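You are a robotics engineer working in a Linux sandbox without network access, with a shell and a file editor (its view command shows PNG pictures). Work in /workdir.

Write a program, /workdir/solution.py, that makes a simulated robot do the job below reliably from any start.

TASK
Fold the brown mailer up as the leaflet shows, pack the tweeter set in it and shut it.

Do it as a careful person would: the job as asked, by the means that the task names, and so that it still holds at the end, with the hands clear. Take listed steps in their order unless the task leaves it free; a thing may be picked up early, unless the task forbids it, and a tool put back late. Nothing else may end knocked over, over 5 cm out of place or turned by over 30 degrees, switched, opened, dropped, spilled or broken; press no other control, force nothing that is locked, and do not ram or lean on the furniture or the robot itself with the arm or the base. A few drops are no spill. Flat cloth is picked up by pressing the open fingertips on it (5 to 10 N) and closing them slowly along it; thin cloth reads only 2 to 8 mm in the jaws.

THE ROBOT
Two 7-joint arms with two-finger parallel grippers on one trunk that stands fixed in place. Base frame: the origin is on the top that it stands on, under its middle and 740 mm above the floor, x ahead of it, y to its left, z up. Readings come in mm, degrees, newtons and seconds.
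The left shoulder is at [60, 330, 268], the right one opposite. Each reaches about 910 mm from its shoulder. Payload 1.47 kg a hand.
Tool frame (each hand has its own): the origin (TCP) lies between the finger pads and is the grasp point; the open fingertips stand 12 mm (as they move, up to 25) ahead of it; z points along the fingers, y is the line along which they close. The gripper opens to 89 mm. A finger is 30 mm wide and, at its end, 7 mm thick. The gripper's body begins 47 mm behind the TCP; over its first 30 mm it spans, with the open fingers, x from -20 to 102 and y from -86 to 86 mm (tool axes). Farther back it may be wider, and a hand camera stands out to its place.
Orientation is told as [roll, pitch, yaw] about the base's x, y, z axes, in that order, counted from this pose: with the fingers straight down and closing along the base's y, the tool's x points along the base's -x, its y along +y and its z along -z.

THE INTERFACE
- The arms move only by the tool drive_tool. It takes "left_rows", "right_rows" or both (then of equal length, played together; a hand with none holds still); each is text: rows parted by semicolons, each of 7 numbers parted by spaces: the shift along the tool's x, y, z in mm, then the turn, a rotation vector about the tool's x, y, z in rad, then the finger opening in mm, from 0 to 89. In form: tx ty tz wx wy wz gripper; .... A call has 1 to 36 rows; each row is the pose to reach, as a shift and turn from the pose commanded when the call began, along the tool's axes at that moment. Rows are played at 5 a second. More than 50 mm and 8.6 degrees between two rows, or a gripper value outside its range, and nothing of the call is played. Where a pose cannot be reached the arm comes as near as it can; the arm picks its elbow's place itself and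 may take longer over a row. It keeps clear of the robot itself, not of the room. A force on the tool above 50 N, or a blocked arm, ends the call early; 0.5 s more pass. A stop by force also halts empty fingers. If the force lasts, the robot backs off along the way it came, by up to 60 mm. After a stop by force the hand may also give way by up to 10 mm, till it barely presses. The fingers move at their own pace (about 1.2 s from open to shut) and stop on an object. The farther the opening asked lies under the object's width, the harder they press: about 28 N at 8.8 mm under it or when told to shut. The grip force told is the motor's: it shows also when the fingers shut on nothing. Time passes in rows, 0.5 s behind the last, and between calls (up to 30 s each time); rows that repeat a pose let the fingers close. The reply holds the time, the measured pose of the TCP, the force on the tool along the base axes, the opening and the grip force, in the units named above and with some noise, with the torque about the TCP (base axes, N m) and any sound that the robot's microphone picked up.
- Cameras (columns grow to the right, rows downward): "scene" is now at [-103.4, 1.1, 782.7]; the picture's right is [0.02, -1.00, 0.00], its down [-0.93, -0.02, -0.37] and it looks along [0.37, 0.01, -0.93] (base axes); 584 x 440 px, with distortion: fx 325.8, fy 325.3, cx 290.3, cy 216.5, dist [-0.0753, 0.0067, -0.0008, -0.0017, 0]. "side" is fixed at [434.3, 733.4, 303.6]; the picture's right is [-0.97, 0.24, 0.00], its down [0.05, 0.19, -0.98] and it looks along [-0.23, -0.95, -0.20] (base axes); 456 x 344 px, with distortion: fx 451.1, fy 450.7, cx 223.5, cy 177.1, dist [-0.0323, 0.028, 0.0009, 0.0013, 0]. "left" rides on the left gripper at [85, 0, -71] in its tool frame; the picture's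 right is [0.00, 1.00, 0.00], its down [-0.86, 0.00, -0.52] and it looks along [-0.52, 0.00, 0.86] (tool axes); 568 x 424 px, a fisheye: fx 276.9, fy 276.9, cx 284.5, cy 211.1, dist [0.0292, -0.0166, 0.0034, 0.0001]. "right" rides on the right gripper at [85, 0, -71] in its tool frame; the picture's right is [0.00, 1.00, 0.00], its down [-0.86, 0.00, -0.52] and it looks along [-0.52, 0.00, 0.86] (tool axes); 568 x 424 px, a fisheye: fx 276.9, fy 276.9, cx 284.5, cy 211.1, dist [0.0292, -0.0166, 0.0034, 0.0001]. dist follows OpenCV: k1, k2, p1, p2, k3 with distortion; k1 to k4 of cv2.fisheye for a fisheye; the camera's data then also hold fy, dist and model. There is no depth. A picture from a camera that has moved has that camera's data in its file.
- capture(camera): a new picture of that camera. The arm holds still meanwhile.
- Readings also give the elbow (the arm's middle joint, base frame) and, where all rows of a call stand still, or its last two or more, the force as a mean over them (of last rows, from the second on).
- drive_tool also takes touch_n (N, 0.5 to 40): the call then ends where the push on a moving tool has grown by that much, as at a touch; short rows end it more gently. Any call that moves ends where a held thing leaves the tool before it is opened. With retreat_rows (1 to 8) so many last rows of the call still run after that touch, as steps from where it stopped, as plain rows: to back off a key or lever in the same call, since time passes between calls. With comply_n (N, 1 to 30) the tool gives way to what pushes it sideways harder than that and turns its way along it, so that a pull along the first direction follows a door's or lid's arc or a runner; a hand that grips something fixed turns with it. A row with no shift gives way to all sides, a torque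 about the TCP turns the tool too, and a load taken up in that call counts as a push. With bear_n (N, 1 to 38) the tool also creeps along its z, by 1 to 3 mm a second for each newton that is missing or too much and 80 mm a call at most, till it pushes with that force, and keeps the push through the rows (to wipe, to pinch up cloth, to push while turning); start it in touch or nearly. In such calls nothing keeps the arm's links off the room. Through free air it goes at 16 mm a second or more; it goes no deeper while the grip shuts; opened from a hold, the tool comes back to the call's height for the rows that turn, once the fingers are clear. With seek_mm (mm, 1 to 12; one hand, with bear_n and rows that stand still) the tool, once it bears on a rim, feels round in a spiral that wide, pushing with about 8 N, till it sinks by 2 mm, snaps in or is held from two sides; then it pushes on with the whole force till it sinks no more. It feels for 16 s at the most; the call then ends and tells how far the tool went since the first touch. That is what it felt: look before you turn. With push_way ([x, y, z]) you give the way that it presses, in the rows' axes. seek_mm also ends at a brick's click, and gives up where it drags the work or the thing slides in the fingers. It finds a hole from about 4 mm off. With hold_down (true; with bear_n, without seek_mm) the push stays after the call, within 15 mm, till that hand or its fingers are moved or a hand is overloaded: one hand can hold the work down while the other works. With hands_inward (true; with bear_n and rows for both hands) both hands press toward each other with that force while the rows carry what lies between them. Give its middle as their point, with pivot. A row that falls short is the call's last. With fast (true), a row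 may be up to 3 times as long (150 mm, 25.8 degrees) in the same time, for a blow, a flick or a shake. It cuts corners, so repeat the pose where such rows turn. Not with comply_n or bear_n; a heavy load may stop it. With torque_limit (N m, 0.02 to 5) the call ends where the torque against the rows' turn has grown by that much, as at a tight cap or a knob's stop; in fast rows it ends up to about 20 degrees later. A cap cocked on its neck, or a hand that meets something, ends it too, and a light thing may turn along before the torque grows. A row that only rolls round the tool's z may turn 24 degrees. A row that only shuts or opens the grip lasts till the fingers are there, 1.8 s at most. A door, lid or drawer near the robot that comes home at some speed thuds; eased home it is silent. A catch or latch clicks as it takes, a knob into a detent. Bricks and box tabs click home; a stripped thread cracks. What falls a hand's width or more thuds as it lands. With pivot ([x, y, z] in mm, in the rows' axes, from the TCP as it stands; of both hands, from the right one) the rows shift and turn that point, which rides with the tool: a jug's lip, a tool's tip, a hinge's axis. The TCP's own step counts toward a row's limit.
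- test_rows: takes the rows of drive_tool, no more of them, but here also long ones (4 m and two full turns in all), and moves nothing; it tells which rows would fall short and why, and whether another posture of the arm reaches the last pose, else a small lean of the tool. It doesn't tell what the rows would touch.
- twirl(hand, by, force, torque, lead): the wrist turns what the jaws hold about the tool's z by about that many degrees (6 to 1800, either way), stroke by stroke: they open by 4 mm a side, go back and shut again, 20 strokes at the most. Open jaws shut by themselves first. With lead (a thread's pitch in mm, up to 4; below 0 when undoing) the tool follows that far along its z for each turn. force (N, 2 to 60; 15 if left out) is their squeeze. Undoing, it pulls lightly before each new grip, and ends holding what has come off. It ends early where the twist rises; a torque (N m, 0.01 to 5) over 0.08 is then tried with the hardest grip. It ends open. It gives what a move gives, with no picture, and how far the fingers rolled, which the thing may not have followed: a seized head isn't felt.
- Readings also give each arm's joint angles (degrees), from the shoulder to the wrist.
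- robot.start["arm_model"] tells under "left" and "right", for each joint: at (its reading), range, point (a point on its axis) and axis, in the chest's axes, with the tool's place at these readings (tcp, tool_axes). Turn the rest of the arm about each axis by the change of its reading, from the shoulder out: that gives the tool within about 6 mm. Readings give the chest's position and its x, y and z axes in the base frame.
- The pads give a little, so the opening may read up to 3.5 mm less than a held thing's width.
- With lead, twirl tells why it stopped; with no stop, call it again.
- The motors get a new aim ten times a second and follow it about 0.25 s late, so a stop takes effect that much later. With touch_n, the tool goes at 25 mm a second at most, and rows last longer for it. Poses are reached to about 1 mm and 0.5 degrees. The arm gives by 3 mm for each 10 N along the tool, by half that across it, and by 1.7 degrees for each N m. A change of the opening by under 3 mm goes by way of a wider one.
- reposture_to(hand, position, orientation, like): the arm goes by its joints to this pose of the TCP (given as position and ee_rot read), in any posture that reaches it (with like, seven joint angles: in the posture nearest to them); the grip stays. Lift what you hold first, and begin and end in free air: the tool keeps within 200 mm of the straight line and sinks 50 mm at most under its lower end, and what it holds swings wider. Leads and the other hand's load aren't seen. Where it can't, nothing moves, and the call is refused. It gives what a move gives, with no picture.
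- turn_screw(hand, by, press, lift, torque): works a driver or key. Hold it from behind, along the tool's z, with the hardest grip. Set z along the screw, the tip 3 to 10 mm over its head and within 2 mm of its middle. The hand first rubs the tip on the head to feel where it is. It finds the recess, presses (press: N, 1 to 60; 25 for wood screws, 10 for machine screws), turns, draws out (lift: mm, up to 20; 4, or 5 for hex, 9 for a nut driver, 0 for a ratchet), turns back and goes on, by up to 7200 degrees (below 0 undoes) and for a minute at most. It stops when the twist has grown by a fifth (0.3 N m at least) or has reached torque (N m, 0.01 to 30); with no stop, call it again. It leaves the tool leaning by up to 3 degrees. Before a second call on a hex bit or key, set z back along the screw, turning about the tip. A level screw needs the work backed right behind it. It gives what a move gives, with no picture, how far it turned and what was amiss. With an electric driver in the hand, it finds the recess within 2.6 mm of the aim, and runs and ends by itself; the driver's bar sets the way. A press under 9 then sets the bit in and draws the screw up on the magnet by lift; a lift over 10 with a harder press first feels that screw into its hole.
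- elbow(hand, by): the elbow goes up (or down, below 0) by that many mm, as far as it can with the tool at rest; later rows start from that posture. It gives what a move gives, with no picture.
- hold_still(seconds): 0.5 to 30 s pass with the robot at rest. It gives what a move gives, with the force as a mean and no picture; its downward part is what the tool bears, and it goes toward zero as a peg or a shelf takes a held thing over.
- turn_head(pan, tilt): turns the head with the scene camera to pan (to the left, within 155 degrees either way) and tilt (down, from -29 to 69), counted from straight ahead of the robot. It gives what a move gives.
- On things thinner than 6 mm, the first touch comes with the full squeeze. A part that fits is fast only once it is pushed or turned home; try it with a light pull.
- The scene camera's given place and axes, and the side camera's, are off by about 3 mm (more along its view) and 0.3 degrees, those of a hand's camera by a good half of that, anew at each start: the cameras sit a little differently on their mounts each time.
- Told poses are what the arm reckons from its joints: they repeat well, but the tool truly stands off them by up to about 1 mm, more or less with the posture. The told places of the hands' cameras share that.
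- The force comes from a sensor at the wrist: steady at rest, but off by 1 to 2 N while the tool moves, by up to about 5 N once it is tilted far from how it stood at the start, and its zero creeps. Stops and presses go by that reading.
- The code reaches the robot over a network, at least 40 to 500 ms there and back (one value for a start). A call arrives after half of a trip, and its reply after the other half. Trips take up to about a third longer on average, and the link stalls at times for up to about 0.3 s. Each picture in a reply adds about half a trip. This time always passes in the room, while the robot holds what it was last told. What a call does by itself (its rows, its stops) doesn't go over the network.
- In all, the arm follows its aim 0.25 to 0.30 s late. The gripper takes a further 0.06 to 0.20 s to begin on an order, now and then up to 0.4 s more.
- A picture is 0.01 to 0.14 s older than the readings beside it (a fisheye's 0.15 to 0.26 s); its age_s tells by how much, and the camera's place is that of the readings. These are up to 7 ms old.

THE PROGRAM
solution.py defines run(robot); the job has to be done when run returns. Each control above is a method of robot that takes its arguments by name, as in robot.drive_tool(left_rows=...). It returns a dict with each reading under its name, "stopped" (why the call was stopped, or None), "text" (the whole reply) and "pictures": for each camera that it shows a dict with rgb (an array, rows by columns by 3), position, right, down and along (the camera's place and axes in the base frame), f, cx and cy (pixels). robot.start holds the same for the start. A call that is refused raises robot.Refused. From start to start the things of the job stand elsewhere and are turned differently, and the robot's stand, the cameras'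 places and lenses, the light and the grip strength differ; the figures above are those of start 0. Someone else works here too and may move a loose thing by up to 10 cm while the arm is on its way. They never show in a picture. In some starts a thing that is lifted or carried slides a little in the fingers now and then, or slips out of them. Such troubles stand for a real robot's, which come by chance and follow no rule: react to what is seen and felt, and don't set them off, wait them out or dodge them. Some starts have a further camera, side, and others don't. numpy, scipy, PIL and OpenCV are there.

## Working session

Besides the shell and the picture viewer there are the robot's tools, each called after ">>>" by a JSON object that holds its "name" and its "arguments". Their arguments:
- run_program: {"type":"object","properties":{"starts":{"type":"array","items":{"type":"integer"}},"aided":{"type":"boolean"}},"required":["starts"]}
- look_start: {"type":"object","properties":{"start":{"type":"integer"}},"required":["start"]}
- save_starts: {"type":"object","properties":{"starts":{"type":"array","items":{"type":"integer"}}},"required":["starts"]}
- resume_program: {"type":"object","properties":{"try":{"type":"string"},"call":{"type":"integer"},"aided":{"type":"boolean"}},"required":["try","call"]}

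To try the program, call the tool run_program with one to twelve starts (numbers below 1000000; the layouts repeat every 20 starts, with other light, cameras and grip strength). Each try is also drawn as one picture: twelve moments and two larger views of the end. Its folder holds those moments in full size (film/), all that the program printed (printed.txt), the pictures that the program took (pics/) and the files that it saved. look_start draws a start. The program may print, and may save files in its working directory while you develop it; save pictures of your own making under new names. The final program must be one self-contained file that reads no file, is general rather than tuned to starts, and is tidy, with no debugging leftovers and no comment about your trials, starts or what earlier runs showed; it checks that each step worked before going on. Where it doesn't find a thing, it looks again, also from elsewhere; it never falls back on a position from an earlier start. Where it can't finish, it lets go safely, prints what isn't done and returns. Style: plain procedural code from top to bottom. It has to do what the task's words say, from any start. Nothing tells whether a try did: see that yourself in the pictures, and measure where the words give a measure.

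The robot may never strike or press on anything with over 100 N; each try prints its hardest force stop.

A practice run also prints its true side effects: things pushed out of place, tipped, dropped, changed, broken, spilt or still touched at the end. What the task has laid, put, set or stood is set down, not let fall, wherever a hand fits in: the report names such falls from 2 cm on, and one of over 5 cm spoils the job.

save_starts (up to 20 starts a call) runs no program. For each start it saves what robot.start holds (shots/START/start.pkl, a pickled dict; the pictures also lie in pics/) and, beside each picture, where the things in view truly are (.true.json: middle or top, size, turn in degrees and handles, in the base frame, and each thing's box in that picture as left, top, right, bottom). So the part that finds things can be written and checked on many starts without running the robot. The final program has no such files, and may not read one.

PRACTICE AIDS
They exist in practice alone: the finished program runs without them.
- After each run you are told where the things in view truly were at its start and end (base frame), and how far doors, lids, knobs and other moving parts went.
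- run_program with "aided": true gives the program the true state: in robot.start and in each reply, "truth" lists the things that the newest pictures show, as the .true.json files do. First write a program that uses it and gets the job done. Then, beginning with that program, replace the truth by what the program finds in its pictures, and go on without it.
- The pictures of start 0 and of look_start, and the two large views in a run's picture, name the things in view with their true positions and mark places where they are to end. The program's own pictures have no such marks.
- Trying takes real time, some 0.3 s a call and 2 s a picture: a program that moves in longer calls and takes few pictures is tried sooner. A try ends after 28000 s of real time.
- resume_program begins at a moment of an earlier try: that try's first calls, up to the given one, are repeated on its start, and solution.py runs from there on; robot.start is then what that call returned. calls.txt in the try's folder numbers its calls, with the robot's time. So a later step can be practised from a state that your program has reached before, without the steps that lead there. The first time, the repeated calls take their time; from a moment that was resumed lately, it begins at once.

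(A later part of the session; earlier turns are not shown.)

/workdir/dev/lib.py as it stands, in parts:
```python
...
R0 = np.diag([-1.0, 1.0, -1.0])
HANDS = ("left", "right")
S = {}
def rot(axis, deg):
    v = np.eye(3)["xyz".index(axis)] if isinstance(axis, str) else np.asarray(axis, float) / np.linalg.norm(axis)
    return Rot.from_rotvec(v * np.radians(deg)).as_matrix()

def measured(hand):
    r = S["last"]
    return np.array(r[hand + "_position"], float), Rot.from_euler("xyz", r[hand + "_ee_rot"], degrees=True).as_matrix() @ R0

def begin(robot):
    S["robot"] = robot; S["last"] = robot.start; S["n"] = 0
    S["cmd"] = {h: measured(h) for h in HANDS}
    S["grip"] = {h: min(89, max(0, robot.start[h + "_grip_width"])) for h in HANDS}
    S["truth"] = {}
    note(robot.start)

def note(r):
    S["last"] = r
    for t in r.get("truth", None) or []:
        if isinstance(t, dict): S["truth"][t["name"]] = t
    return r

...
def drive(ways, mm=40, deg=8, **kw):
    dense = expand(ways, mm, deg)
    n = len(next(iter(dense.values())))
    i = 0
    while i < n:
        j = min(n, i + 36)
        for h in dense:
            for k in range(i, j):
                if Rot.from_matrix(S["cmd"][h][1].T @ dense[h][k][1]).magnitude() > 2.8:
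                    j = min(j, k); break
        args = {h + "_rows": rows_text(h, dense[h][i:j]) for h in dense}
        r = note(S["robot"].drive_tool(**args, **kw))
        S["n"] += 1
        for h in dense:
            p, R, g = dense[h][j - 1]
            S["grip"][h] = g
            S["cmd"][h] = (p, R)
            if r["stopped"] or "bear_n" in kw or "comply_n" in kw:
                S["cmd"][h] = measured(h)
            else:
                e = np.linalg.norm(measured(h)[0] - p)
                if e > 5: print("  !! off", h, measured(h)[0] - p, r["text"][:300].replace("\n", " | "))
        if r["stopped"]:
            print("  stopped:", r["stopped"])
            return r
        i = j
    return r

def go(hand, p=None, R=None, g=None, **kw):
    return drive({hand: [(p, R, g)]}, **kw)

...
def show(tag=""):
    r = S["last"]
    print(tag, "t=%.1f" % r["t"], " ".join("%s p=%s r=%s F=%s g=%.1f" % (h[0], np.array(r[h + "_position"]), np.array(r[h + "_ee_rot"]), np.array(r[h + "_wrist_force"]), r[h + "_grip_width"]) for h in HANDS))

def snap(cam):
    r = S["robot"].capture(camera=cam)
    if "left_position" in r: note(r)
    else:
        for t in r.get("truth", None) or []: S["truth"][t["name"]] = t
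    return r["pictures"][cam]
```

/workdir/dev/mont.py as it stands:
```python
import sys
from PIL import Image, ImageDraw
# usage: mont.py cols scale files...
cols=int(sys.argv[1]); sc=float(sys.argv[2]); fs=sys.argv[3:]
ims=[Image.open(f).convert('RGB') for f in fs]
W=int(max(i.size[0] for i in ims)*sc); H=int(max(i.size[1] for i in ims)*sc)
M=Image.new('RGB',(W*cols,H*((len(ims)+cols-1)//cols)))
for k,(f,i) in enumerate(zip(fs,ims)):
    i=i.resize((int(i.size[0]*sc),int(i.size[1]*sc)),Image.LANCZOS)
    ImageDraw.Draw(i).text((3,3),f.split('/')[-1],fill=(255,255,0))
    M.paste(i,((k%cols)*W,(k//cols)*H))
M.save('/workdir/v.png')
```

```bash
cd /workdir; cat > dev/kin.py <<'EOF'
import numpy as np
from scipy.spatial.transform import Rotation as Rot
LO = np.array([-175, -116, -175, -3, -175, -95, -175.0])
HI = np.array([175, 118, 175, 181, 175, 178, 175.0])
LINKS = np.array([[0, 0, 0], [0, 0, 0], [0, 0, 293], [52.5, 0, 0], [-77.5, 0, 342.5], [0, 0, 0], [-76, 0, 97], [0, 0, 149.8]], float)
def fk(hand, q):
    s = -1.0 if hand == "left" else 1.0
    p = np.array([60.0, -330.0 * s, 268.0]); R = np.eye(3)
    pts = np.zeros((7, 3)); axs = np.zeros((7, 3)); frames=[]
    for j, a in enumerate(np.radians(q)):
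        p = p + R @ LINKS[j]
        pts[j] = p
        if j % 2 == 0:
            c, n = np.cos(a * s), np.sin(a * s)
            axs[j] = R[:, 2] * s
            R = R @ np.array([[c, -n, 0], [n, c, 0], [0, 0, 1]])
        else:
            c, n = np.cos(a), np.sin(a)
            axs[j] = R[:, 1]
            R = R @ np.array([[c, 0, n], [0, 1, 0], [-n, 0, c]])
        frames.append(R)
    return p + R @ LINKS[7], R * [-1, -1, 1], pts, axs, frames
def ik(hand, p, R, q0, pull=0.3, iters=60):
    q = np.array(q0, float)
    for it in range(iters):
        p1, R1, pts, axs, _ = fk(hand, q)
        e = np.r_[(p - p1) / 300, Rot.from_matrix(R @ R1.T).as_rotvec()]
        J = np.vstack([np.cross(axs, p1 - pts).T / 300, axs.T])
        Ji = J.T @ np.linalg.inv(J @ J.T + 1e-4 * np.eye(6))
        u = (q - (LO + HI) / 2) / ((HI - LO) / 2)
        g = -np.radians(q) * [0, 0, 1, 0, 0.3, 0, 0] - 3 * u ** 9
        dq = Ji @ e + (np.eye(7) - Ji @ J) @ g * (pull if it < iters - 8 else 0)
        dq *= min(1, 0.35 / (np.abs(dq).max() + 1e-9))
        q = np.clip(q + np.degrees(dq), LO + 1, HI - 1)
        if np.abs(dq).max() < 2e-4 and np.abs(e).max() < 1e-3: break
    return q, float(np.linalg.norm(e))
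def natural(hand, p, R):
    s = -1.0 if hand == "left" else 1.0
    w = p - R[:, 2] * 247
    az = np.degrees(np.arctan2(w[1] + 330 * s, w[0] - 60)) * s
    best = None
    for q7 in (-120, 0, 120):
        q, e = ik(hand, p, R, [az, -15, 0, 125, 0, 70, q7])
        u = (q - (LO + HI) / 2) / ((HI - LO) / 2)
        c = e * 1000 + (q[2] / 90) ** 2 + 0.3 * (q[4] / 90) ** 2 + (u ** 8).sum()
        if best is None or c < best[0]: best = (c, q, e)
    return best[1], best[2]
EOF
cat >> dev/lib.py <<'EOF'

from kin import *
import io
LOG = open("log.txt", "w")
_print = print
def print(*a):
    _print(*a, file=LOG); LOG.flush()

def joints(hand):
    return np.array(S["last"][hand + "_joint angles"])

def repose(hand, p, R, q=None):
    p = np.asarray(p, float)
    if q is None: q, e = natural(hand, p, R)
    eul = Rot.from_matrix(R @ R0).as_euler("xyz", degrees=True)
    r = note(S["robot"].reposture_to(hand=hand, position=[float(v) for v in p], orientation=[float(v) for v in eul], like=[float(v) for v in q]))
    S["cmd"][hand] = (p, R) if np.linalg.norm(measured(hand)[0] - p) < 2 else measured(hand)
    print("repose", hand, q, joints(hand), measured(hand)[0] - p, r["stopped"])
    return r

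def tip(g):
    s = (g / 2 - 9) / 55
    return 12 + 55 * np.sqrt(1 - s * s) - 42.0

def axes(z, xhint):
    z = np.asarray(z, float) / np.linalg.norm(z)
    x = np.asarray(xhint, float); x = x - z * (x @ z); x /= np.linalg.norm(x)
    return np.column_stack([x, np.cross(z, x), z])

SHORT = {"front wall": "FW", "back wall": "BW", "left front ear": "lfe", "right front ear": "rfe", "left back ear": "lbe", "right back ear": "rbe", "left outer wall": "lo", "left wall top": "lt", "left inner wall": "li", "right outer wall": "ro", "right wall top": "rt", "right inner wall": "ri", "lid": "LID", "left lid wing": "lw", "right lid wing": "rw", "tuck flap": "TF"}
def angles():
    T = {t["name"]: t for t in S["last"].get("truth") or []}
    m = T.get("brown mailer")
    s = "" if not m else "M=%s %g tilt%g " % (m["centre"], m["yaw"], m["tilt"])
    return s + " ".join("%s=%g" % (v, T["brown mailer " + k]["now"]) for k, v in SHORT.items() if "brown mailer " + k in T and abs(T["brown mailer " + k]["now"]) > 0.4)

def true_frame():
    m = S["truth"]["brown mailer"]
    S["M"] = (np.array([*m["centre"][:2], 0.0]), rot("z", m["yaw"]))
def W(p): return S["M"][0] + S["M"][1] @ np.asarray(p, float)
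def V(v): return S["M"][1] @ np.asarray(v, float)
def Loc(p): return S["M"][1].T @ (np.asarray(p, float) - S["M"][0])
def tool(z, x): return axes(V(z), V(x))
def at(p, R, g=0, off=(0, 0, 0)):
    """pose with the fingertips' middle (plus off, tool axes) at mailer point p"""
    return W(p) - R @ (np.array([0, 0, tip(g)]) + off), R, g
def rep(tag=""):
    r = S["last"]
    o = ""
    for h in HANDS:
        p, R = measured(h)
        o += " %s tip=%s F=%s" % (h[0].upper(), Loc(p + R[:, 2] * tip(r[h + "_grip_width"])), S["M"][1].T @ np.array(r[h + "_wrist_force"]))
    print("#%s" % S["robot_calls"]() if "robot_calls" in S else "", tag, o, "|", angles(), "|", r.get("sound", "") or "")
EOF
cat > solution.py <<'EOF'
import sys; sys.path.insert(0,'/workdir/dev')
from lib import *
from lib import print
def run(robot):
    begin(robot); true_frame()
    Rl=tool([-0.3,-0.25,-1],[0,-1,0]); Rr=tool([0,0,-1],[-1,0,0])
    drive({'left':[(None,None,0)]*3,'right':[(None,None,0)]*3})
    repose('left',*at([60,10,200],Rl)[:2])
    repose('right',*at([-50,-130,200],Rr)[:2])
    snap('side'); snap('left'); snap('right');snap('scene')
    go('left',*at([60,10,15],Rl)); rep('above')
    go('left',*at([60,10,-5],Rl),touch_n=3,mm=2); rep('touch')
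    r=go('left',bear_n=10,hold_down=True); rep('bear'); print(r['text'])
    go('right',*at([-50,-123,12],Rr)); rep('above')
    go('right',*at([-50,-123,-5],Rr),touch_n=2,mm=1); rep('touch')
    z=Loc(measured('right')[0])[2]-tip(0)
    go('right',*at([-50,-123,z+1],Rr)); rep('up')
    go('right',*at([-50,-108,z+1],Rr),touch_n=3,mm=1); rep('push')
    snap('side'); snap('left'); snap('right')
    y=Loc(measured('right')[0])[1]
    r0=-56.5-(y+7)
    for a in (5,10,15,20,30,45,60,75,90):
        t=np.radians(a)
        go('right',*at([-50,-56.5-7-r0*np.cos(t),z+1+min(r0*np.sin(t),35)],Rr),mm=3); rep('arc %d'%a)
    snap('side'); snap('left'); snap('right')
    go('right',*at([-50,-123,35],Rr),mm=10); rep('back')
    note(robot.hold_still(seconds=5)); rep('wait')
    go('right',*at([-50,-123,35],Rr),mm=10); snap('right'); rep('back')
EOF
```

```text
(no output)
```

>>> {"name": "run_program", "arguments": {"starts": [17], "aided": true}}

```text
start 17: the program ran to its end; ended at 46 s after 33 calls; force stops 0; side effects: pk mailer is still touched; picture: runs/004_start17/film.png
truly, at the start (base frame, mm): brown mailer middle [239.0, -21.0, 2.0], turned 84.0 degrees; tweeter set middle [268.0, 317.0, 19.0], turned -68.0 degrees; brown mailer inside top [235.0, -21.0, 3.0], turned 84.0 degrees; brown mailer front wall middle [322.0, -29.0, 2.0], turned to 0.0 degrees (shut 90.0, open 0.0); brown mailer left front ear middle [308.0, -148.0, 2.0], turned to -0.0 degrees (shut 90.0, open 0.0); brown mailer right front ear middle [333.0, 90.0, 2.0], turned to -0.0 degrees (shut 90.0, open 0.0); brown mailer right inner wall middle [258.0, 162.0, 2.0], turned to 0.0 degrees (shut 90.0, open 0.0); brown mailer left outer wall middle [227.0, -145.0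, 2.0], turned to -0.0 degrees (shut 90.0, open 0.0); brown mailer right wall top middle [255.0, 133.0, 2.0], turned to 0.0 degrees (shut 90.0, open 0.0); brown mailer left wall top middle [224.0, -175.0, 2.0], turned to 0.0 degrees (shut 90.0, open 0.0); brown mailer right outer wall middle [252.0, 103.0, 2.0], turned to -0.0 degrees (shut 90.0, open 0.0); brown mailer left inner wall middle [221.0, -204.0, 2.0], turned to 0.0 degrees (shut 90.0, open 0.0); brown mailer back wall middle [157.0, -13.0, 2.0], turned to -0.0 degrees (shut 90.0, open 0.0); brown mailer left back ear middle [146.0, -132.0, 2.0], turned to 0.0 degrees (shut 90.0, open 0.0); brown mailer right back ear middle [170.0, 106.0, 2.0], turned to 0.0 degrees (shut 90.0, open 0.0); brown mailer lid middle [76.0, -4.0, 2.0], turned to -0.0 degrees (shut 90.0, open 0.0)
truly, at the end (base frame, mm): brown mailer middle [241.0, -23.0, 2.0], turned 84.0 degrees; tweeter set middle [268.0, 317.0, 19.0], turned -68.0 degrees; brown mailer inside top [237.0, -23.0, 3.0], turned 84.0 degrees; brown mailer right outer wall middle [254.0, 101.0, 2.0], turned to 0.0 degrees (shut 90.0, open 0.0); brown mailer front wall middle [323.0, -32.0, 2.0], turned to 0.0 degrees (shut 90.0, open 0.0); brown mailer right back ear middle [172.0, 104.0, 2.0], turned to 0.0 degrees (shut 90.0, open 0.0); brown mailer right wall top middle [257.0, 131.0, 2.0], turned to -0.0 degrees (shut 90.0, open 0.0); brown mailer left front ear middle [309.0, -151.0, 2.0], turned to -0.0 degrees (shut 90.0, open 0.0); brown mailer back wall middle [158.0, -15.0, 2.0], turned to 0.0 degrees (shut 90.0, open 0.0); brown mailer right front ear middle [334.0, 87.0, 2.0], turned to 0.0 degrees (shut 90.0, open 0.0); brown mailer right inner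 wall middle [260.0, 160.0, 2.0], turned to -0.0 degrees (shut 90.0, open 0.0); brown mailer left outer wall middle [228.0, -148.0, 2.0], turned to 0.0 degrees (shut 90.0, open 0.0); brown mailer right lid wing middle [87.0, 99.0, 2.0], turned to 0.0 degrees (shut 90.0, open 0.0); brown mailer lid middle [77.0, -6.0, 2.0], turned to -0.0 degrees (shut 90.0, open 0.0); brown mailer left wall top middle [225.0, -177.0, 2.0], turned to -0.0 degrees (shut 90.0, open 0.0); brown mailer left inner wall middle [221.0, -207.0, 2.0], turned to -0.0 degrees (shut 90.0, open 0.0)
truly, parts that move: brown mailer front wall turns from 90 (shut) to 0 (open) degrees: 0 at the start, 0 to 0 on the way, 0 at the end; brown mailer left front ear turns from 90 (shut) to 0 (open) degrees: -0 at the start, -0 to -0 on the way, -0 at the end; brown mailer right front ear turns from 90 (shut) to 0 (open) degrees: -0 at the start, -0 to -0 on the way, 0 at the end; brown mailer right inner wall turns from 90 (shut) to 0 (open) degrees: 0 at the start, 0 to 0 on the way, -0 at the end; brown mailer left outer wall turns from 90 (shut) to 0 (open) degrees: -0 at the start, -0 to -0 on the way, 0 at the end; brown mailer right wall top turns from 90 (shut) to 0 (open) degrees: 0 at the start, 0 to 0 on the way, -0 at the end; brown mailer left wall top turns from 90 (shut) to 0 (open) degrees: 0 at the start, 0 to 0 on the way, -0 at the end; brown mailer right outer wall turns from 90 (shut) to 0 (open) degrees: -0 at the start, -0 to -0 on the way, 0 at the end
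```

```bash
cd /workdir; cut -c1-220 runs/004_start17/log.txt; ls runs/004_start17/pics/*.png; python3 dev/mont.py 3 1.1 $(ls runs/004_start17/pics/*.png | tail -n +5)
```

```text
repose left [ 59.2 -45.1   0.3 162.2  -1.5  41.6  56.4] [ 57.6 -45.1   2.1 162.3   0.3  41.3  55.3] [-0.2 -0.4  0. ] None
repose right [ 34.9 -14.9   3.8 133.1   1.1  61.8 134.1] [ 32.4 -15.1   6.1 133.1   2.   61.8 133.2] [-0.6  0.   0.4] None
 above  L tip=[60.1 10.3 15.2] F=[ 0.3  0.  -0.4] R tip=[ -49.8 -129.5  200.4] F=[-0.7 -0.1 -0.3] | M=[239.0, -21.0, 2.0] 84 tilt0  | 
  stopped: stopped in row 6 (left hand): the force on the tool changed by as much as was asked; the commanded pose now lies on the row's line, as far along as the tool got
 touch  L tip=[59.9 10.   7.6] F=[-0.5 -0.2  0.8] R tip=[ -49.8 -129.5  200.3] F=[-0.5 -0.1 -0.2] | M=[240.0, -22.0, 2.0] 84 tilt0  | 
 bear  L tip=[59.6  9.8  6.7] F=[ 2.4 -0.1  6.2] R tip=[ -49.8 -129.5  200.3] F=[-0.4 -0.2 -0.1] | M=[240.0, -22.0, 2.0] 84 tilt0  | 
t: 16.8
left_position: [230.6, 46.6, 29.3]
left_ee_rot: [17.2, 12.8, 178.1]
left_wrist_force: [0.4, 2.4, 6.2]
left_still pressing with: 10
left_ft_torque: [0.04, 0.12, -0.04]
left_grip_width: 0.0
left_gripper_force: 22.6
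left_joint angles: [46.8, -0.5, 15.8, 173.1, 8.7, -14.0, 49.9]
left_elbow: [82.9, 285.1, 561.0]
right_position: [362.6, -84.2, 224.6]
right_ee_rot: [0.1, -0.2, 84.2]
right_wrist_force: [0.2, -0.4, -0.1]
right_ft_torque: [0.05, 0.02, 0.0]
right_grip_width: 0.0
right_gripper_force: 17.9
right_joint angles: [32.5, -15.1, 6.1, 133.1, 2.0, 61.8, 133.2]
right_elbow: [35.0, -338.8, 564.9]
left joints allow a turn about the tool's z of: [220.0, -120.0]
chest position: [-0.0, 0.1, 267.9]
chest axes: [[1.0, 0.0, 0.0], [0.0, 1.0, 0.0], [0.0, 0.0, 1.0]]
head pan, tilt: [9.8, 62.4]
 above  L tip=[58.4  8.8  6.8] F=[ 3.2  0.8 10.1] R tip=[ -49.4 -122.1   12.9] F=[ 0.3 -0.3 -0.6] | M=[241.0, -23.0, 2.0] 84 tilt0  | 
  stopped: stopped in row 14 (right hand): the force on the tool changed by as much as was asked; the commanded pose now lies on the row's line, as far along as the tool got
 touch  L tip=[58.3  8.8  6.8] F=[3.2 0.7 9.9] R tip=[ -49.  -122.3    0.4] F=[-0.2 -0.5  0. ] | M=[241.0, -23.0, 2.0] 84 tilt0  | 
 up  L tip=[58.3  8.8  6.8] F=[3.4 0.7 9.8] R tip=[ -50.3 -122.8    1.4] F=[-0.6 -0.2 -0.3] | M=[241.0, -23.0, 2.0] 84 tilt0  | 
  stopped: stopped in row 9 (right hand): the force on the tool changed by as much as was asked; the commanded pose now lies on the row's line, as far along as the tool got
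 push  L tip=[58.2  8.7  6.8] F=[2.9 0.8 9.8] R tip=[ -50.  -116.5    2.9] F=[-1.3  0.2  2.9] | M=[241.0, -23.0, 2.0] 84 tilt0  | 
 arc 5  L tip=[58.2  8.7  6.8] F=[2.9 0.9 9.7] R tip=[ -50.  -116.3    4. ] F=[-0.8 -0.3 -0.3] | M=[241.0, -23.0, 2.0] 84 tilt0  | 
 arc 10  L tip=[58.2  8.7  6.8] F=[2.8 0.8 9.7] R tip=[ -50.2 -116.5    9. ] F=[-0.5  0.  -0.5] | M=[241.0, -23.0, 2.0] 84 tilt0  | 
 arc 15  L tip=[58.2  8.7  6.8] F=[2.8 0.7 9.7] R tip=[ -50.1 -115.5   13.7] F=[-0.7 -0.1 -0.3] | M=[241.0, -23.0, 2.0] 84 tilt0  | 
 arc 20  L tip=[58.2  8.7  6.8] F=[2.7 0.7 9.6] R tip=[ -50.7 -113.6   18.2] F=[-0.8  0.  -0.8] | M=[241.0, -23.0, 2.0] 84 tilt0  | 
 arc 30  L tip=[58.1  8.7  6.8] F=[2.8 0.6 9.7] R tip=[ -50.5 -110.3   26.3] F=[-0.9 -0.3 -0.5] | M=[241.0, -23.0, 2.0] 84 tilt0  | 
 arc 45  L tip=[58.1  8.7  6.8] F=[2.9 0.6 9.6] R tip=[ -49.8 -101.2   35. ] F=[-0.2 -0.1 -0.5] | M=[241.0, -23.0, 2.0] 84 tilt0  | 
 arc 60  L tip=[58.1  8.7  6.8] F=[2.8 0.5 9.4] R tip=[-49.6 -90.7  35.3] F=[-0.5 -0.8 -0.5] | M=[241.0, -23.0, 2.0] 84 tilt0  | 
 arc 75  L tip=[58.1  8.7  6.8] F=[2.7 0.8 9.5] R tip=[-50.5 -77.6  35.3] F=[-0.6 -0.3 -0.1] | M=[241.0, -23.0, 2.0] 84 tilt0  | 
 arc 90  L tip=[58.   8.7  6.8] F=[2.9 0.7 9.3] R tip=[-49.7 -63.2  35. ] F=[-0.9 -0.3 -0.3] | M=[241.0, -23.0, 2.0] 84 tilt0  | 
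 back  L tip=[58.   8.7  6.8] F=[2.4 0.9 9.4] R tip=[ -50.9 -123.9   33.2] F=[-0.8 -0.3 -0.1] | M=[241.0, -23.0, 2.0] 84 tilt0  | 
 wait  L tip=[58.   8.7  6.8] F=[1.8 0.6 9.2] R tip=[ -50.9 -123.6   33.2] F=[-0.4 -0.1 -0.3] | M=[241.0, -23.0, 2.0] 84 tilt0  | 
 back  L tip=[58.   8.6  6.8] F=[1.7 0.7 9.4] R tip=[ -50.9 -123.6   33.2] F=[-0.3 -0.  -0.1] | M=[241.0, -23.0, 2.0] 84 tilt0  | 
runs/004_start17/pics/000_left.png
runs/004_start17/pics/000_right.png
runs/004_start17/pics/000_scene.png
runs/004_start17/pics/000_side.png
runs/004_start17/pics/006_side.png
runs/004_start17/pics/007_left.png
runs/004_start17/pics/008_right.png
runs/004_start17/pics/009_scene.png
runs/004_start17/pics/019_side.png
runs/004_start17/pics/020_left.png
runs/004_start17/pics/021_right.png
runs/004_start17/pics/033_side.png
runs/004_start17/pics/034_left.png
runs/004_start17/pics/035_right.png
runs/004_start17/pics/040_right.png
```

View /workdir/v.png

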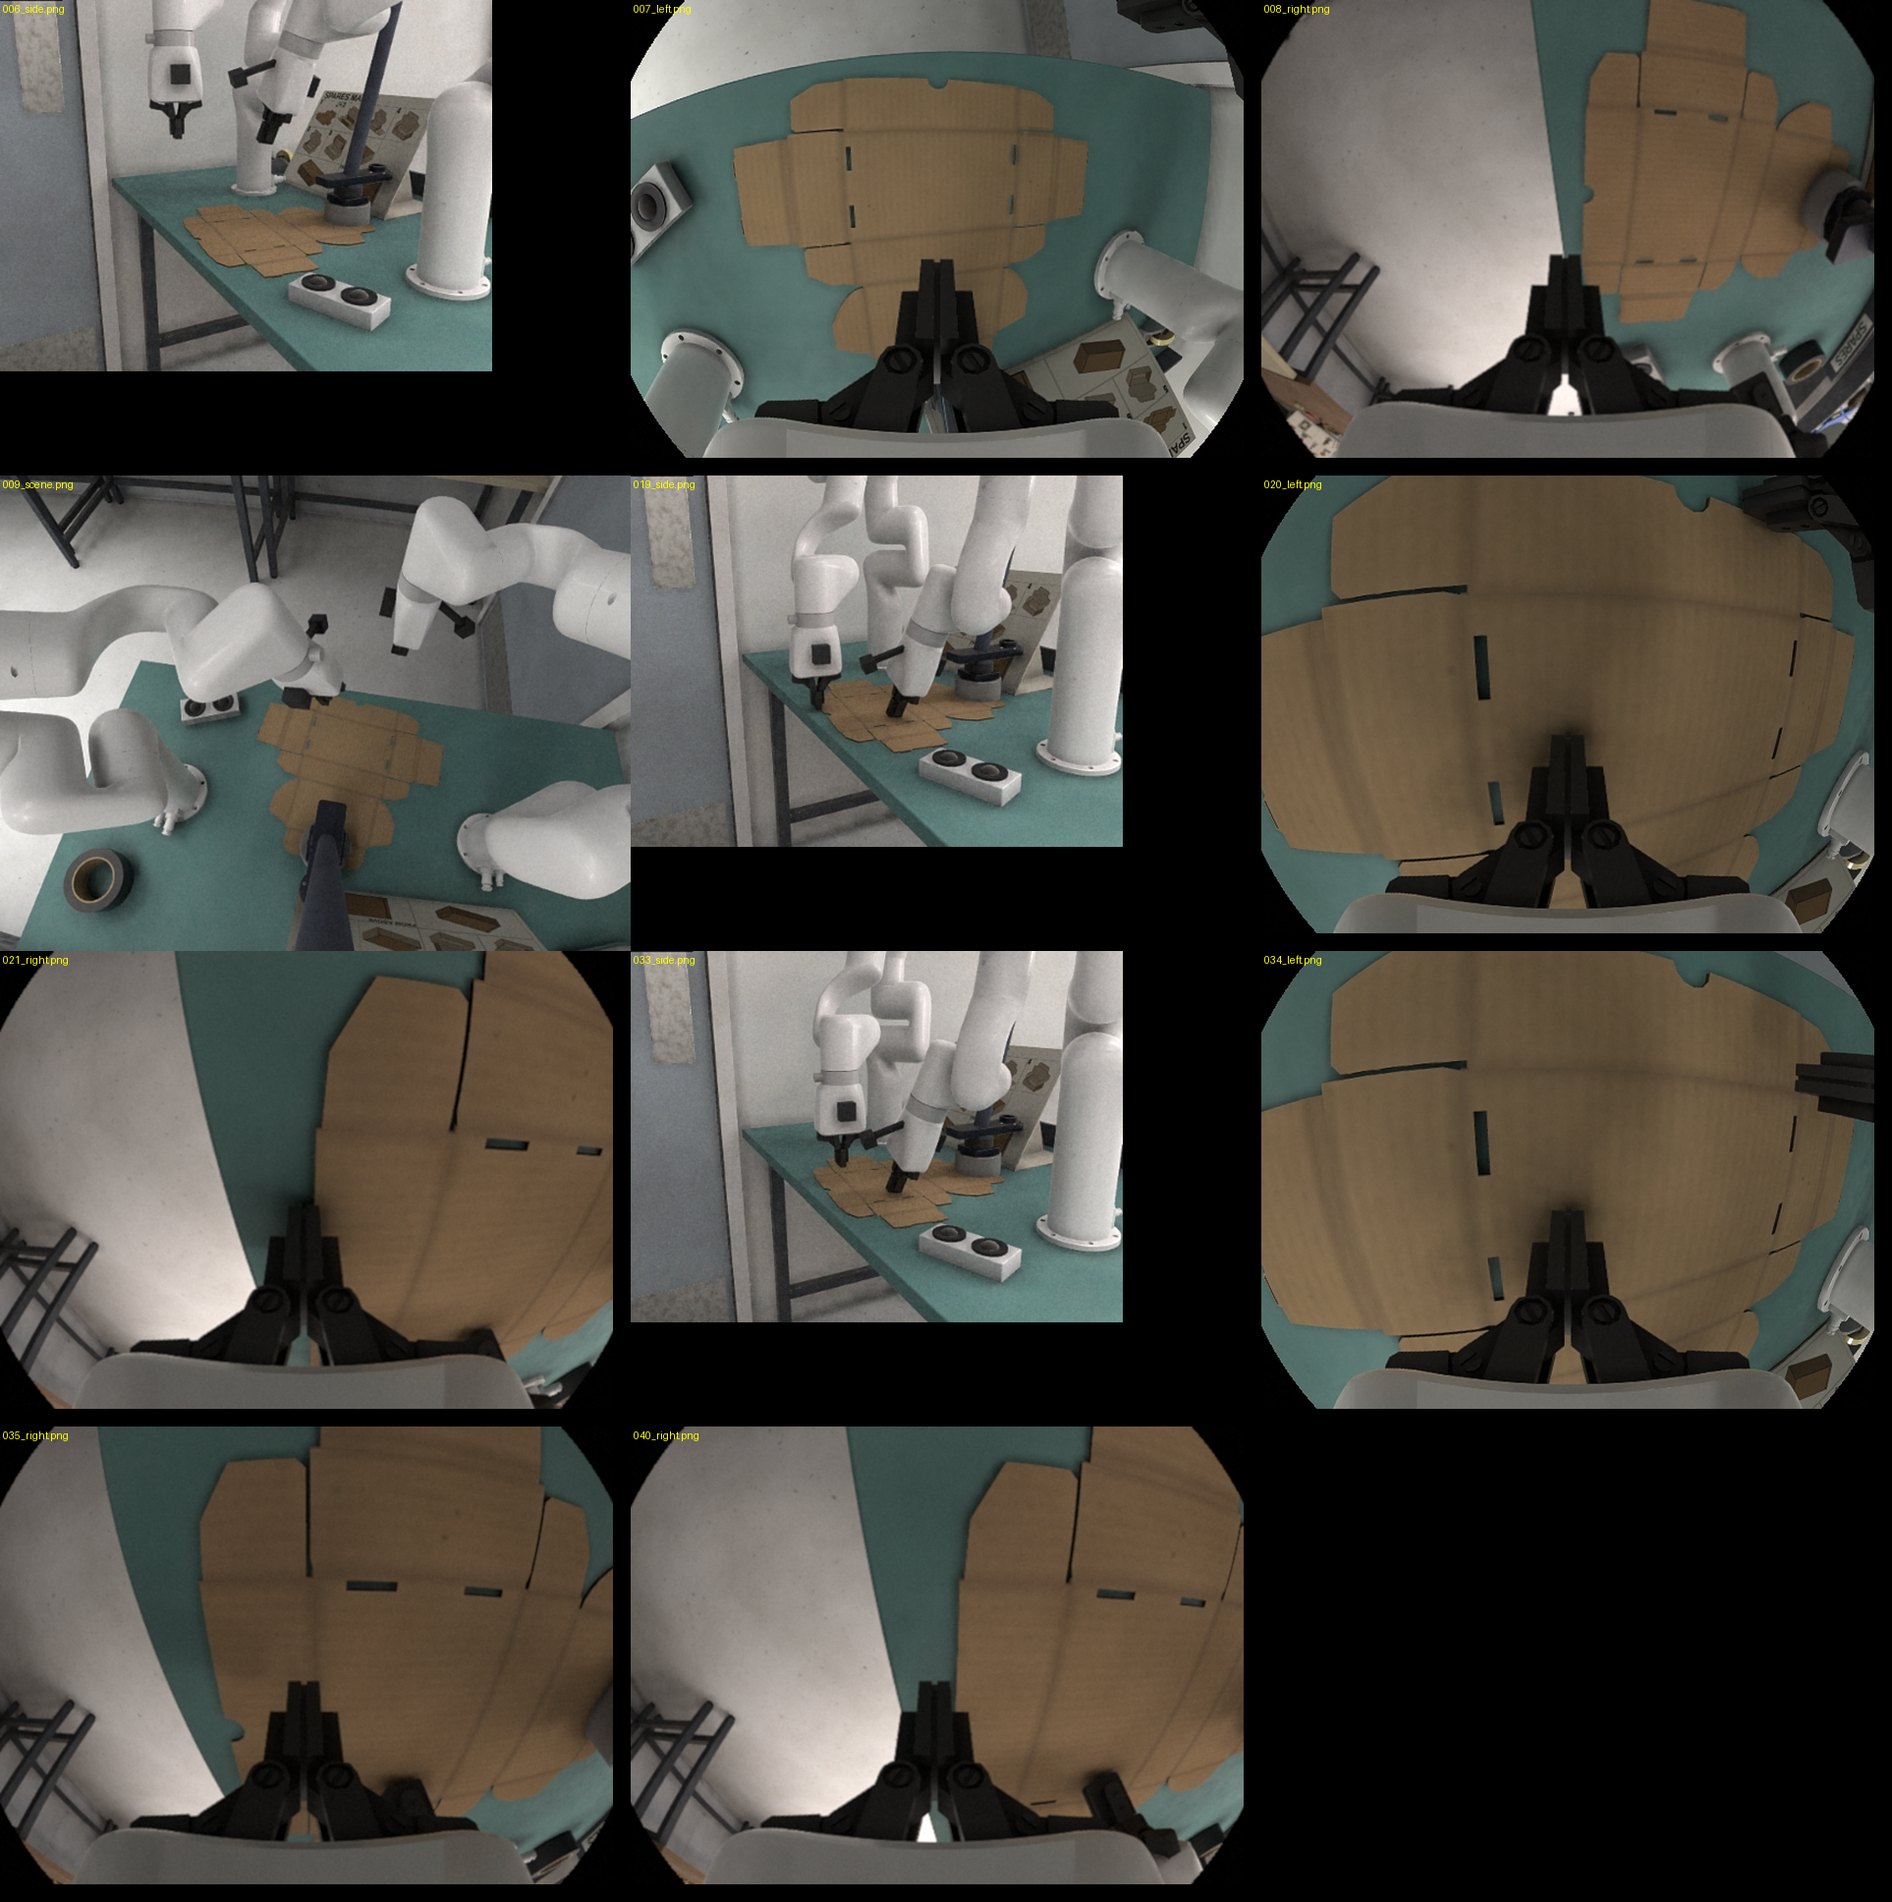

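```bash
cd /workdir; python3 - <<'EOF'
s=open('dev/lib.py').read()
s=s.replace('''                S["cmd"][h] = measured(h)
            else:''','''                pm, Rm = measured(h)
                moved = np.linalg.norm(p - before[h][0]) > 0.01 or "bear_n" in kw
                if moved:
                    f = Rm.T @ np.array(r[h + "_wrist_force"])
                    if "bear_n" in kw and not r["stopped"]:
                        d = R[:, 2] @ (pm - p) - 0.3 * f[2]
                        S["cmd"][h] = (p + R[:, 2] * d, R)
                    else:
                        line = [before[h]] + [x[:2] for x in dense[h][i:j]]
                        best = None
                        for (a, Ra), (b, Rb) in zip(line, line[1:]):
                            t = np.clip((pm - a) @ (b - a) / ((b - a) @ (b - a) + 1e-9), 0, 1)
                            c = a + (b - a) * t
                            if best is None or np.linalg.norm(c - pm) < best[0]:
                                best = (np.linalg.norm(c - pm), c, Ra @ Rot.from_rotvec(Rot.from_matrix(Ra.T @ Rb).as_rotvec() * t).as_matrix())
                        S["cmd"][h] = best[1:]
            else:''')
s=s.replace('''        args = {h + "_rows"''','''        before = dict(S["cmd"])
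        args = {h + "_rows"''')
s=s.replace('print("  stopped:", r["stopped"])','print("  stopped:", r["stopped"][:60])')
s=s.replace('''def rep(tag=""):''','''def rep(tag="", hands=HANDS):''').replace('''    o = ""
    for h in HANDS:''','''    o = ""
    for h in hands:''')
s+='''
def sync(hand):
    r = drive({hand: [(None, None, None)]})
    S["cmd"][hand] = measured(hand)
def tiploc(h):
    p, R = measured(h)
    return Loc(p + R[:, 2] * tip(S["last"][h + "_grip_width"]))
def hold(h, p, R, n=10, g=0):
    go(h, *at(np.add(p, [0, 0, 18]), R, g))
    go(h, *at(np.add(p, [0, 0, -5]), R, g), touch_n=3, mm=2)
    go(h, S["cmd"][h][0] - [0, 0, n * 0.3], mm=1)
'''
open('dev/lib.py','w').write(s)
EOF
cat > solution.py <<'EOF'
import sys; sys.path.insert(0,'/workdir/dev')
from lib import *
from lib import print
def trial(name,R,g,off,press,push,arc=True):
    # off: the working corner of the finger in tool axes, from the fingertips' middle
    print('=====',name)
    H=['right']
    go('right',*at([-50,-118,20],R,g,off)); sync('right')
    go('right',*at([-50,-118,-8],R,g,off),touch_n=2,mm=1); rep('touch',H)
    cur=lambda: Loc(S['cmd']['right'][0]+R@(np.array([0,0,tip(g)])+off))
    z=cur()[2]; print('z',z)
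    go('right',*at([-50,-118,z-press],R,g,off)); rep('press',H)
    for y in (-112,-110,-109,-108,-107,-106,-105,-104,-103):
        r=go('right',*at([-50,y,z-press],R,g,off),mm=2); rep('y %g'%y,H)
        if V([0,-1,0])@r['right_wrist_force']>push: break
    snap('left')
    r0=-56.5-y
    for a in (2,4,7,10,15,20):
        t=np.radians(a)
        go('right',*at([-50,-56.5-r0*np.cos(t),z-press+r0*np.sin(t)],R,g,off),mm=2); rep('arc %d'%a,H)
    snap('left')
    go('right',*at([-50,-125,25],R,g,off)); rep('back',H)
def run(robot):
    begin(robot); true_frame()
    Rl=tool([-0.3,-0.25,-1],[0,-1,0]); Rr=tool([0,0,-1],[-1,0,0])
    drive({'left':[(None,None,0)]*3,'right':[(None,None,0)]*3})
    repose('left',*at([60,10,200],Rl)[:2])
    repose('right',*at([-50,-130,200],Rr)[:2])
    hold('left',[60,10,5],Rl,15); rep('hold'); true_frame()
    sy=np.sign((Rr[:,1]@V([0,1,0])))
    trial('closed vertical',Rr,0,[0,7*sy,0],0.5,6)
    trial('closed tilt 20',tool([0,0.36,-1],[-1,0,0]),0,[0,-7*sy,0]+np.array([0,0,0]),0.3,6) if 0 else None
    trial('pad, open 40',tool([0,0.17,-1],[-1,0,0]),40,[0,-20*sy,0],0.3,6)
    trial('closed lean over',tool([0,-0.1,-1],[-1,0,0]),0,[0,7*sy,0],0.3,6)
    trial('wedge 60',tool([0,1.7,-1],[-1,0,0]),0,[0,0,3],0.0,6)
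EOF
```

```text
(no output)
```

>>> {"name": "run_program", "arguments": {"starts": [17], "aided": true}}

```text
start 17: the program ran to its end; ended at 112 s after 94 calls; force stops 0; side effects: pk mailer is still touched; picture: runs/005_start17/film.png
truly, at the start (base frame, mm): brown mailer middle [239.0, -21.0, 2.0], turned 84.0 degrees; tweeter set middle [268.0, 317.0, 19.0], turned -68.0 degrees; brown mailer inside top [235.0, -21.0, 3.0], turned 84.0 degrees; brown mailer front wall middle [322.0, -29.0, 2.0], turned to 0.0 degrees (shut 90.0, open 0.0); brown mailer left front ear middle [308.0, -148.0, 2.0], turned to -0.0 degrees (shut 90.0, open 0.0); brown mailer right front ear middle [333.0, 90.0, 2.0], turned to -0.0 degrees (shut 90.0, open 0.0); brown mailer right inner wall middle [258.0, 162.0, 2.0], turned to 0.0 degrees (shut 90.0, open 0.0); brown mailer left outer wall middle [227.0, -145.0, 2.0], turned to -0.0 degrees (shut 90.0, open 0.0); brown mailer right wall top middle [255.0, 133.0, 2.0], turned to 0.0 degrees (shut 90.0, open 0.0); brown mailer left wall top middle [224.0, -175.0, 2.0], turned to 0.0 degrees (shut 90.0, open 0.0); brown mailer right outer wall middle [252.0, 103.0, 2.0], turned to -0.0 degrees (shut 90.0, open 0.0); brown mailer left inner wall middle [221.0, -204.0, 2.0], turned to 0.0 degrees (shut 90.0, open 0.0); brown mailer back wall middle [157.0, -13.0, 2.0], turned to -0.0 degrees (shut 90.0, open 0.0); brown mailer left back ear middle [146.0, -132.0, 2.0], turned to 0.0 degrees (shut 90.0, open 0.0); brown mailer right back ear middle [170.0, 106.0, 2.0], turned to 0.0 degrees (shut 90.0, open 0.0); brown mailer lid middle [76.0, -4.0, 2.0], turned to -0.0 degrees (shut 90.0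, open 0.0)
truly, at the end (base frame, mm): brown mailer middle [233.0, -22.0, 2.0], turned 81.0 degrees; tweeter set middle [268.0, 317.0, 19.0], turned -68.0 degrees; brown mailer inside top [229.0, -21.0, 3.0], turned 81.0 degrees; brown mailer right outer wall middle [253.0, 102.0, 2.0], turned to 0.0 degrees (shut 90.0, open 0.0); brown mailer right back ear middle [171.0, 109.0, 2.0], turned to 0.0 degrees (shut 90.0, open 0.0); brown mailer front wall middle [315.0, -35.0, 2.0], turned to 0.2 degrees (shut 90.0, open 0.0); brown mailer right wall top middle [257.0, 131.0, 2.0], turned to -0.0 degrees (shut 90.0, open 0.0); brown mailer back wall middle [151.0, -9.0, 2.0], turned to 0.0 degrees (shut 90.0, open 0.0); brown mailer right front ear middle [333.0, 84.0, 2.0], turned to 0.0 degrees (shut 90.0, open 0.0); brown mailer left front ear middle [295.0, -153.0, 2.0], turned to -0.0 degrees (shut 90.0, open 0.0); brown mailer right inner wall middle [262.0, 160.0, 2.0], turned to -0.0 degrees (shut 90.0, open 0.0); brown mailer right lid wing middle [86.0, 109.0, 2.0], turned to 0.0 degrees (shut 90.0, open 0.0); brown mailer lid middle [71.0, 4.0, 2.0], turned to -0.0 degrees (shut 90.0, open 0.0); brown mailer left outer wall middle [214.0, -145.0, 2.0], turned to -0.0 degrees (shut 90.0, open 0.0); brown mailer left wall top middle [209.0, -175.0, 2.0], turned to -0.0 degrees (shut 90.0, open 0.0); brown mailer left back ear middle [134.0, -127.0, 2.0], turned to 0.0 degrees (shut 90.0, open 0.0)
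truly, parts that move: brown mailer front wall turns from 90 (shut) to 0 (open) degrees: 0 at the start, 0 to 0.2 on the way, 0.2 at the end; brown mailer left front ear turns from 90 (shut) to 0 (open) degrees: -0 at the start, -0 to -0 on the way, -0 at the end; brown mailer right front ear turns from 90 (shut) to 0 (open) degrees: -0 at the start, -0 to -0 on the way, 0 at the end; brown mailer right inner wall turns from 90 (shut) to 0 (open) degrees: 0 at the start, 0 to 0 on the way, -0 at the end; brown mailer left outer wall turns from 90 (shut) to 0 (open) degrees: -0 at the start, -0 to -0 on the way, -0 at the end; brown mailer right wall top turns from 90 (shut) to 0 (open) degrees: 0 at the start, 0 to 0 on the way, -0 at the end; brown mailer left wall top turns from 90 (shut) to 0 (open) degrees: 0 at the start, 0 to 0 on the way, -0 at the end; brown mailer right outer wall turns from 90 (shut) to 0 (open) degrees: -0 at the start, -0 to -0 on the way, 0 at the end
```

```bash
cd /workdir; cat > dev/last <<'EOF'
#!/bin/bash
ls -d /workdir/runs/* | tail -1
EOF
chmod +x dev/last; D=$(dev/last); sed 's/M=.*tilt0//' $D/log.txt | cut -c1-120; python3 dev/mont.py 4 0.7 $(ls $D/pics/*.png | tail -n +5)
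```

```text
repose left [ 59.2 -45.1   0.3 162.2  -1.5  41.6  56.4] [ 57.8 -45.3   1.9 162.4   0.2  41.3  55.2] [-0.3 -0.1  0. ] Non
repose right [ 34.9 -14.9   3.8 133.1   1.1  61.8 134.1] [ 30.7 -14.9   7.6 133.    2.5  61.8 132.7] [ 0.1  0.2 -0.1] No
  stopped: stopped in row 11 (left hand): the force on the tool changed
 hold  L tip=[59.3  9.7  6.4] F=[ 4.6  1.8 13.6] R tip=[ -49.7 -130.   200. ] F=[-0.5 -0.3 -0.1] |   | 
===== closed vertical
  stopped: stopped in row 22 (right hand): the force on the tool change
 touch  R tip=[ -50.1 -125.     0.4] F=[-0.5 -0.3  0.1] |   | 
z 0.4299508100932954
 press  R tip=[ -50.1 -125.     0.4] F=[-0.6 -0.3 -0.1] |   | 
 y -112  R tip=[ -49.8 -119.9    0.4] F=[-0.3 -1.5  1.8] |   | 
 y -110  R tip=[ -50.1 -118.1    0.5] F=[-0.6 -2.   2.1] |   | 
 y -109  R tip=[ -49.9 -116.7    0.5] F=[-1.4 -2.8  2.4] |   | 
 y -108  R tip=[ -50.3 -115.8    0.3] F=[-1.1 -2.8  2.1] |   | 
 y -107  R tip=[ -50.4 -115.6    0.3] F=[-2.2 -3.6  2.2] |   | 
 y -106  R tip=[ -50.4 -114.6    0.6] F=[-1.9 -3.8  1.6] |   | 
 y -105  R tip=[ -50.6 -113.6    0.6] F=[-1.9 -4.2  1.8] |   | 
 y -104  R tip=[ -50.4 -112.8    0.5] F=[-2.  -4.4  1.9] |   | 
 y -103  R tip=[ -50.5 -112.     0.7] F=[-1.7 -4.8  2.1] |   | 
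 arc 2  R tip=[ -51.4 -110.4    0.9] F=[-1.8 -3.3 -0.3] |   | 
 arc 4  R tip=[ -50.6 -109.2    2.9] F=[-2.1  1.8  5.3] |   | 
 arc 7  R tip=[ -50.4 -109.7    5.3] F=[-0.7 -0.2 -0.2] |   | 
 arc 10  R tip=[ -49.6 -109.4    7.5] F=[-0.2 -0.5 -0.5] |   | 
 arc 15  R tip=[ -49.7 -108.2   11.8] F=[-1.1 -0.1 -0.3] |   | 
 arc 20  R tip=[ -50.1 -107.1   15.3] F=[-0.7 -0.5 -0.3] |   | 
 back  R tip=[ -49.9 -131.7   24.6] F=[-0.9 -0.1 -0.6] |   | 
===== pad, open 40
  stopped: stopped in row 21 (right hand): the force on the tool change
 touch  R tip=[-50.6 -98.1   5. ] F=[-0.6  0.2  0.2] |   | 
z 1.5803829441045458
 press  R tip=[-50.6 -98.1   5. ] F=[-0.7  0.2  0.2] |   | 
 y -112  R tip=[-50.8 -92.8   5. ] F=[-0.6 -0.4 -0.2] |   | 
 y -110  R tip=[-50.5 -90.4   5.1] F=[-0.2 -0.1  0.2] |   | 
 y -109  R tip=[-51.  -89.6   5.2] F=[-0.3 -0.   0.2] |   | 
 y -108  R tip=[-51.2 -88.5   5.3] F=[-0.4 -0.3 -0.1] |   | 
 y -107  R tip=[-51.3 -87.4   5.2] F=[-0.4 -0.4  0. ] |   | 
 y -106  R tip=[-50.6 -86.    5.1] F=[-0.6 -0.3 -0.5] |   | 
 y -105  R tip=[-50.7 -85.9   5. ] F=[-0.4 -1.3  1.4] |   | 
 y -104  R tip=[-51.2 -84.5   5.4] F=[-0.6 -0.5  0.4] |   | 
 y -103  R tip=[-51.2 -84.3   5.3] F=[-0.5 -1.8  1.8] |   | 
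 arc 2  R tip=[-51.3 -82.9   5.8] F=[-0.5 -0.6 -0.6] |   | 
 arc 4  R tip=[-51.2 -83.3   8. ] F=[-0.5 -0.4 -0.4] |   | 
 arc 7  R tip=[-50.2 -82.9  10.4] F=[-0.6 -0.1  0. ] |   | 
 arc 10  R tip=[-50.6 -82.8  12.4] F=[-0.6  0.  -0.3] |   | 
 arc 15  R tip=[-50.7 -81.4  16.4] F=[-0.7  0.1 -0.5] |   | 
 arc 20  R tip=[-51.2 -80.9  20.2] F=[-0.4 -0.3 -1.1] |   | 
 back  R tip=[ -51.6 -105.5   27.8] F=[-0.5 -0.4 -0.1] |   | 
===== closed lean over
  stopped: stopped in row 22 (right hand): the force on the tool change
 touch  R tip=[ -50.9 -125.1    1. ] F=[-0.6 -0.2 -0.1] |   | 
z 0.2809076698499169
 press  R tip=[ -49.8 -124.6    0.9] F=[-0.6 -0.5 -0.1] |   | 
 y -112  R tip=[ -49.9 -119.3    0.9] F=[ 0.3 -0.5  0. ] |   | 
 y -110  R tip=[ -49.6 -116.6    1.2] F=[-0.4 -0.1 -0.2] |   | 
 y -109  R tip=[ -49.9 -115.9    1. ] F=[-0.6 -0.6 -0.2] |   | 
 y -108  R tip=[ -50.1 -114.7    1.2] F=[-0.6 -0.4  0.1] |   | 
 y -107  R tip=[ -50.4 -113.8    0.9] F=[-0.5  0.3 -0.1] |   | 
 y -106  R tip=[ -49.5 -112.5    1.1] F=[-0.6 -0.4 -0.5] |   | 
 y -105  R tip=[ -49.6 -112.6    1.1] F=[-0.7 -0.2 -0.1] |   | 
 y -104  R tip=[ -50.  -111.6    1.1] F=[-0.4 -0.1 -0.3] |   | 
 y -103  R tip=[ -50.2 -110.6    0.9] F=[-0.5 -0.3 -0.2] |   | 
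 arc 2  R tip=[ -50.4 -110.5    2. ] F=[-0.5  0.2 -0.4] |   | 
 arc 4  R tip=[ -49.4 -110.3    4.3] F=[-0.8  0.2 -0.4] |   | 
 arc 7  R tip=[ -49.3 -109.8    6.9] F=[-0.7 -0.1 -0.2] |   | 
 arc 10  R tip=[ -49.6 -109.5    8.9] F=[-0.6  0.  -0.2] |   | 
 arc 15  R tip=[ -50.4 -108.4   12.3] F=[-0.3  0.4 -0.2] |   | 
 arc 20  R tip=[ -49.5 -107.1   16.5] F=[-1.  -0.5 -0.2] |   | 
 back  R tip=[ -50.2 -131.9   25. ] F=[-0.6  0.  -0.2] |   | 
===== wedge 60
  stopped: stopped in row 17 (right hand): the force on the tool change
 touch  R tip=[ -49.6 -120.6    7. ] F=[ 0.2 -0.1  0. ] |   | 
z 5.374992645937702
 press  R tip=[ -49.6 -120.6    7. ] F=[ 0.2  0.  -0.2] |   | 
 y -112  R tip=[ -49.4 -114.2    7.1] F=[-0.   0.1 -0.3] |   | 
 y -110  R tip=[ -50.2 -112.5    6.9] F=[-0.1 -0.2 -0.6] |   | 
 y -109  R tip=[ -49.4 -110.8    7.1] F=[-0.   0.1 -0.3] |   | 
 y -108  R tip=[ -50.  -110.4    7.3] F=[-0.1 -0.2 -0.7] |   | 
 y -107  R tip=[ -50.3 -109.2    7. ] F=[ 0.1 -0.4 -0.5] |   | 
 y -106  R tip=[ -49.2 -108.8    7. ] F=[-0.1 -0.  -0.3] |   | 
 y -105  R tip=[ -49.6 -107.9    7.2] F=[-0.1 -0.6 -0.5] |   | 
 y -104  R tip=[ -50.  -106.6    7.3] F=[ 0.1 -0.1 -0.9] |   | 
 y -103  R tip=[ -50.3 -105.7    7.2] F=[-0.1 -0.1 -0.8] |   | 
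 arc 2  R tip=[ -49.2 -105.5    8.2] F=[-0.1 -0.2 -0.8] |   | 
 arc 4  R tip=[ -49.1 -105.8   10.2] F=[-0.   0.2 -0.6] |   | 
 arc 7  R tip=[ -49.3 -105.1   12.2] F=[ 0.2 -0.1 -0.8] |   | 
 arc 10  R tip=[ -49.5 -104.9   14.5] F=[-0.2 -0.3 -0.5] |   | 
 arc 15  R tip=[ -49.9 -103.8   19.2] F=[ 0.1 -0.1 -0.7] |   | 
 arc 20  R tip=[ -49.9 -102.9   22.3] F=[ 0.  -0.1 -0.5] |   | 
 back  R tip=[ -49.8 -127.1   26.3] F=[ 0.2 -0.1 -0.5] |   | 
```

```bash
cd /workdir; cat >> dev/lib.py <<'EOF'
def still(n=3):
    return drive({h: [(None, None, None)] * n for h in HANDS})
EOF
cat > solution.py <<'EOF'
import sys; sys.path.insert(0,'/workdir/dev')
from lib import *
from lib import print
def run(robot):
    begin(robot); true_frame()
    H=['left']
    Rr=tool([0,-0.25,-1],[0,-1,0]); Rl=tool([-0.3,1,-0.5],[0,0,1])
    drive({'left':[(None,None,0)]*3,'right':[(None,None,80)]*3})
    repose('right',*at([-40,25,150],Rr)[:2])
    hold('right',[-40,25,5],Rr,20,80); rep('hold'); true_frame()
    Rl=tool([0,1,-0.45],[0,0,1])
    off=[15,0,0]   # upper corner of the fingertips
    repose('left',*at([70,-140,120],Rl,0,off)[:2])
    go('left',*at([70,-125,-6],Rl,0,off)); still(); rep('below',H)
    go('left',*at([70,-103,-6],Rl,0,off),mm=5); still(); rep('under',H)
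    def to(a,r=45):
        t=np.radians(a)
        go('left',*at([70,-56.5-r*np.cos(t)-1.5*np.sin(t),1.5+r*np.sin(t)-1.5*np.cos(t)],Rl,0,off),mm=5); still(); rep('a=%g'%a,H)
    for a in (2,5,10,15,20,30,20,15,10,5,0,15,30,45): to(a)
    snap('side'); snap('left'); snap('right')
    for a in (60,45,35,25,15,30,45,60,75,90,75,60,50,40,30): to(a)
    note(robot.hold_still(seconds=10)); still(); rep('wait',H)
    snap('side'); snap('left'); snap('right')
EOF
```

```text
(no output)
```

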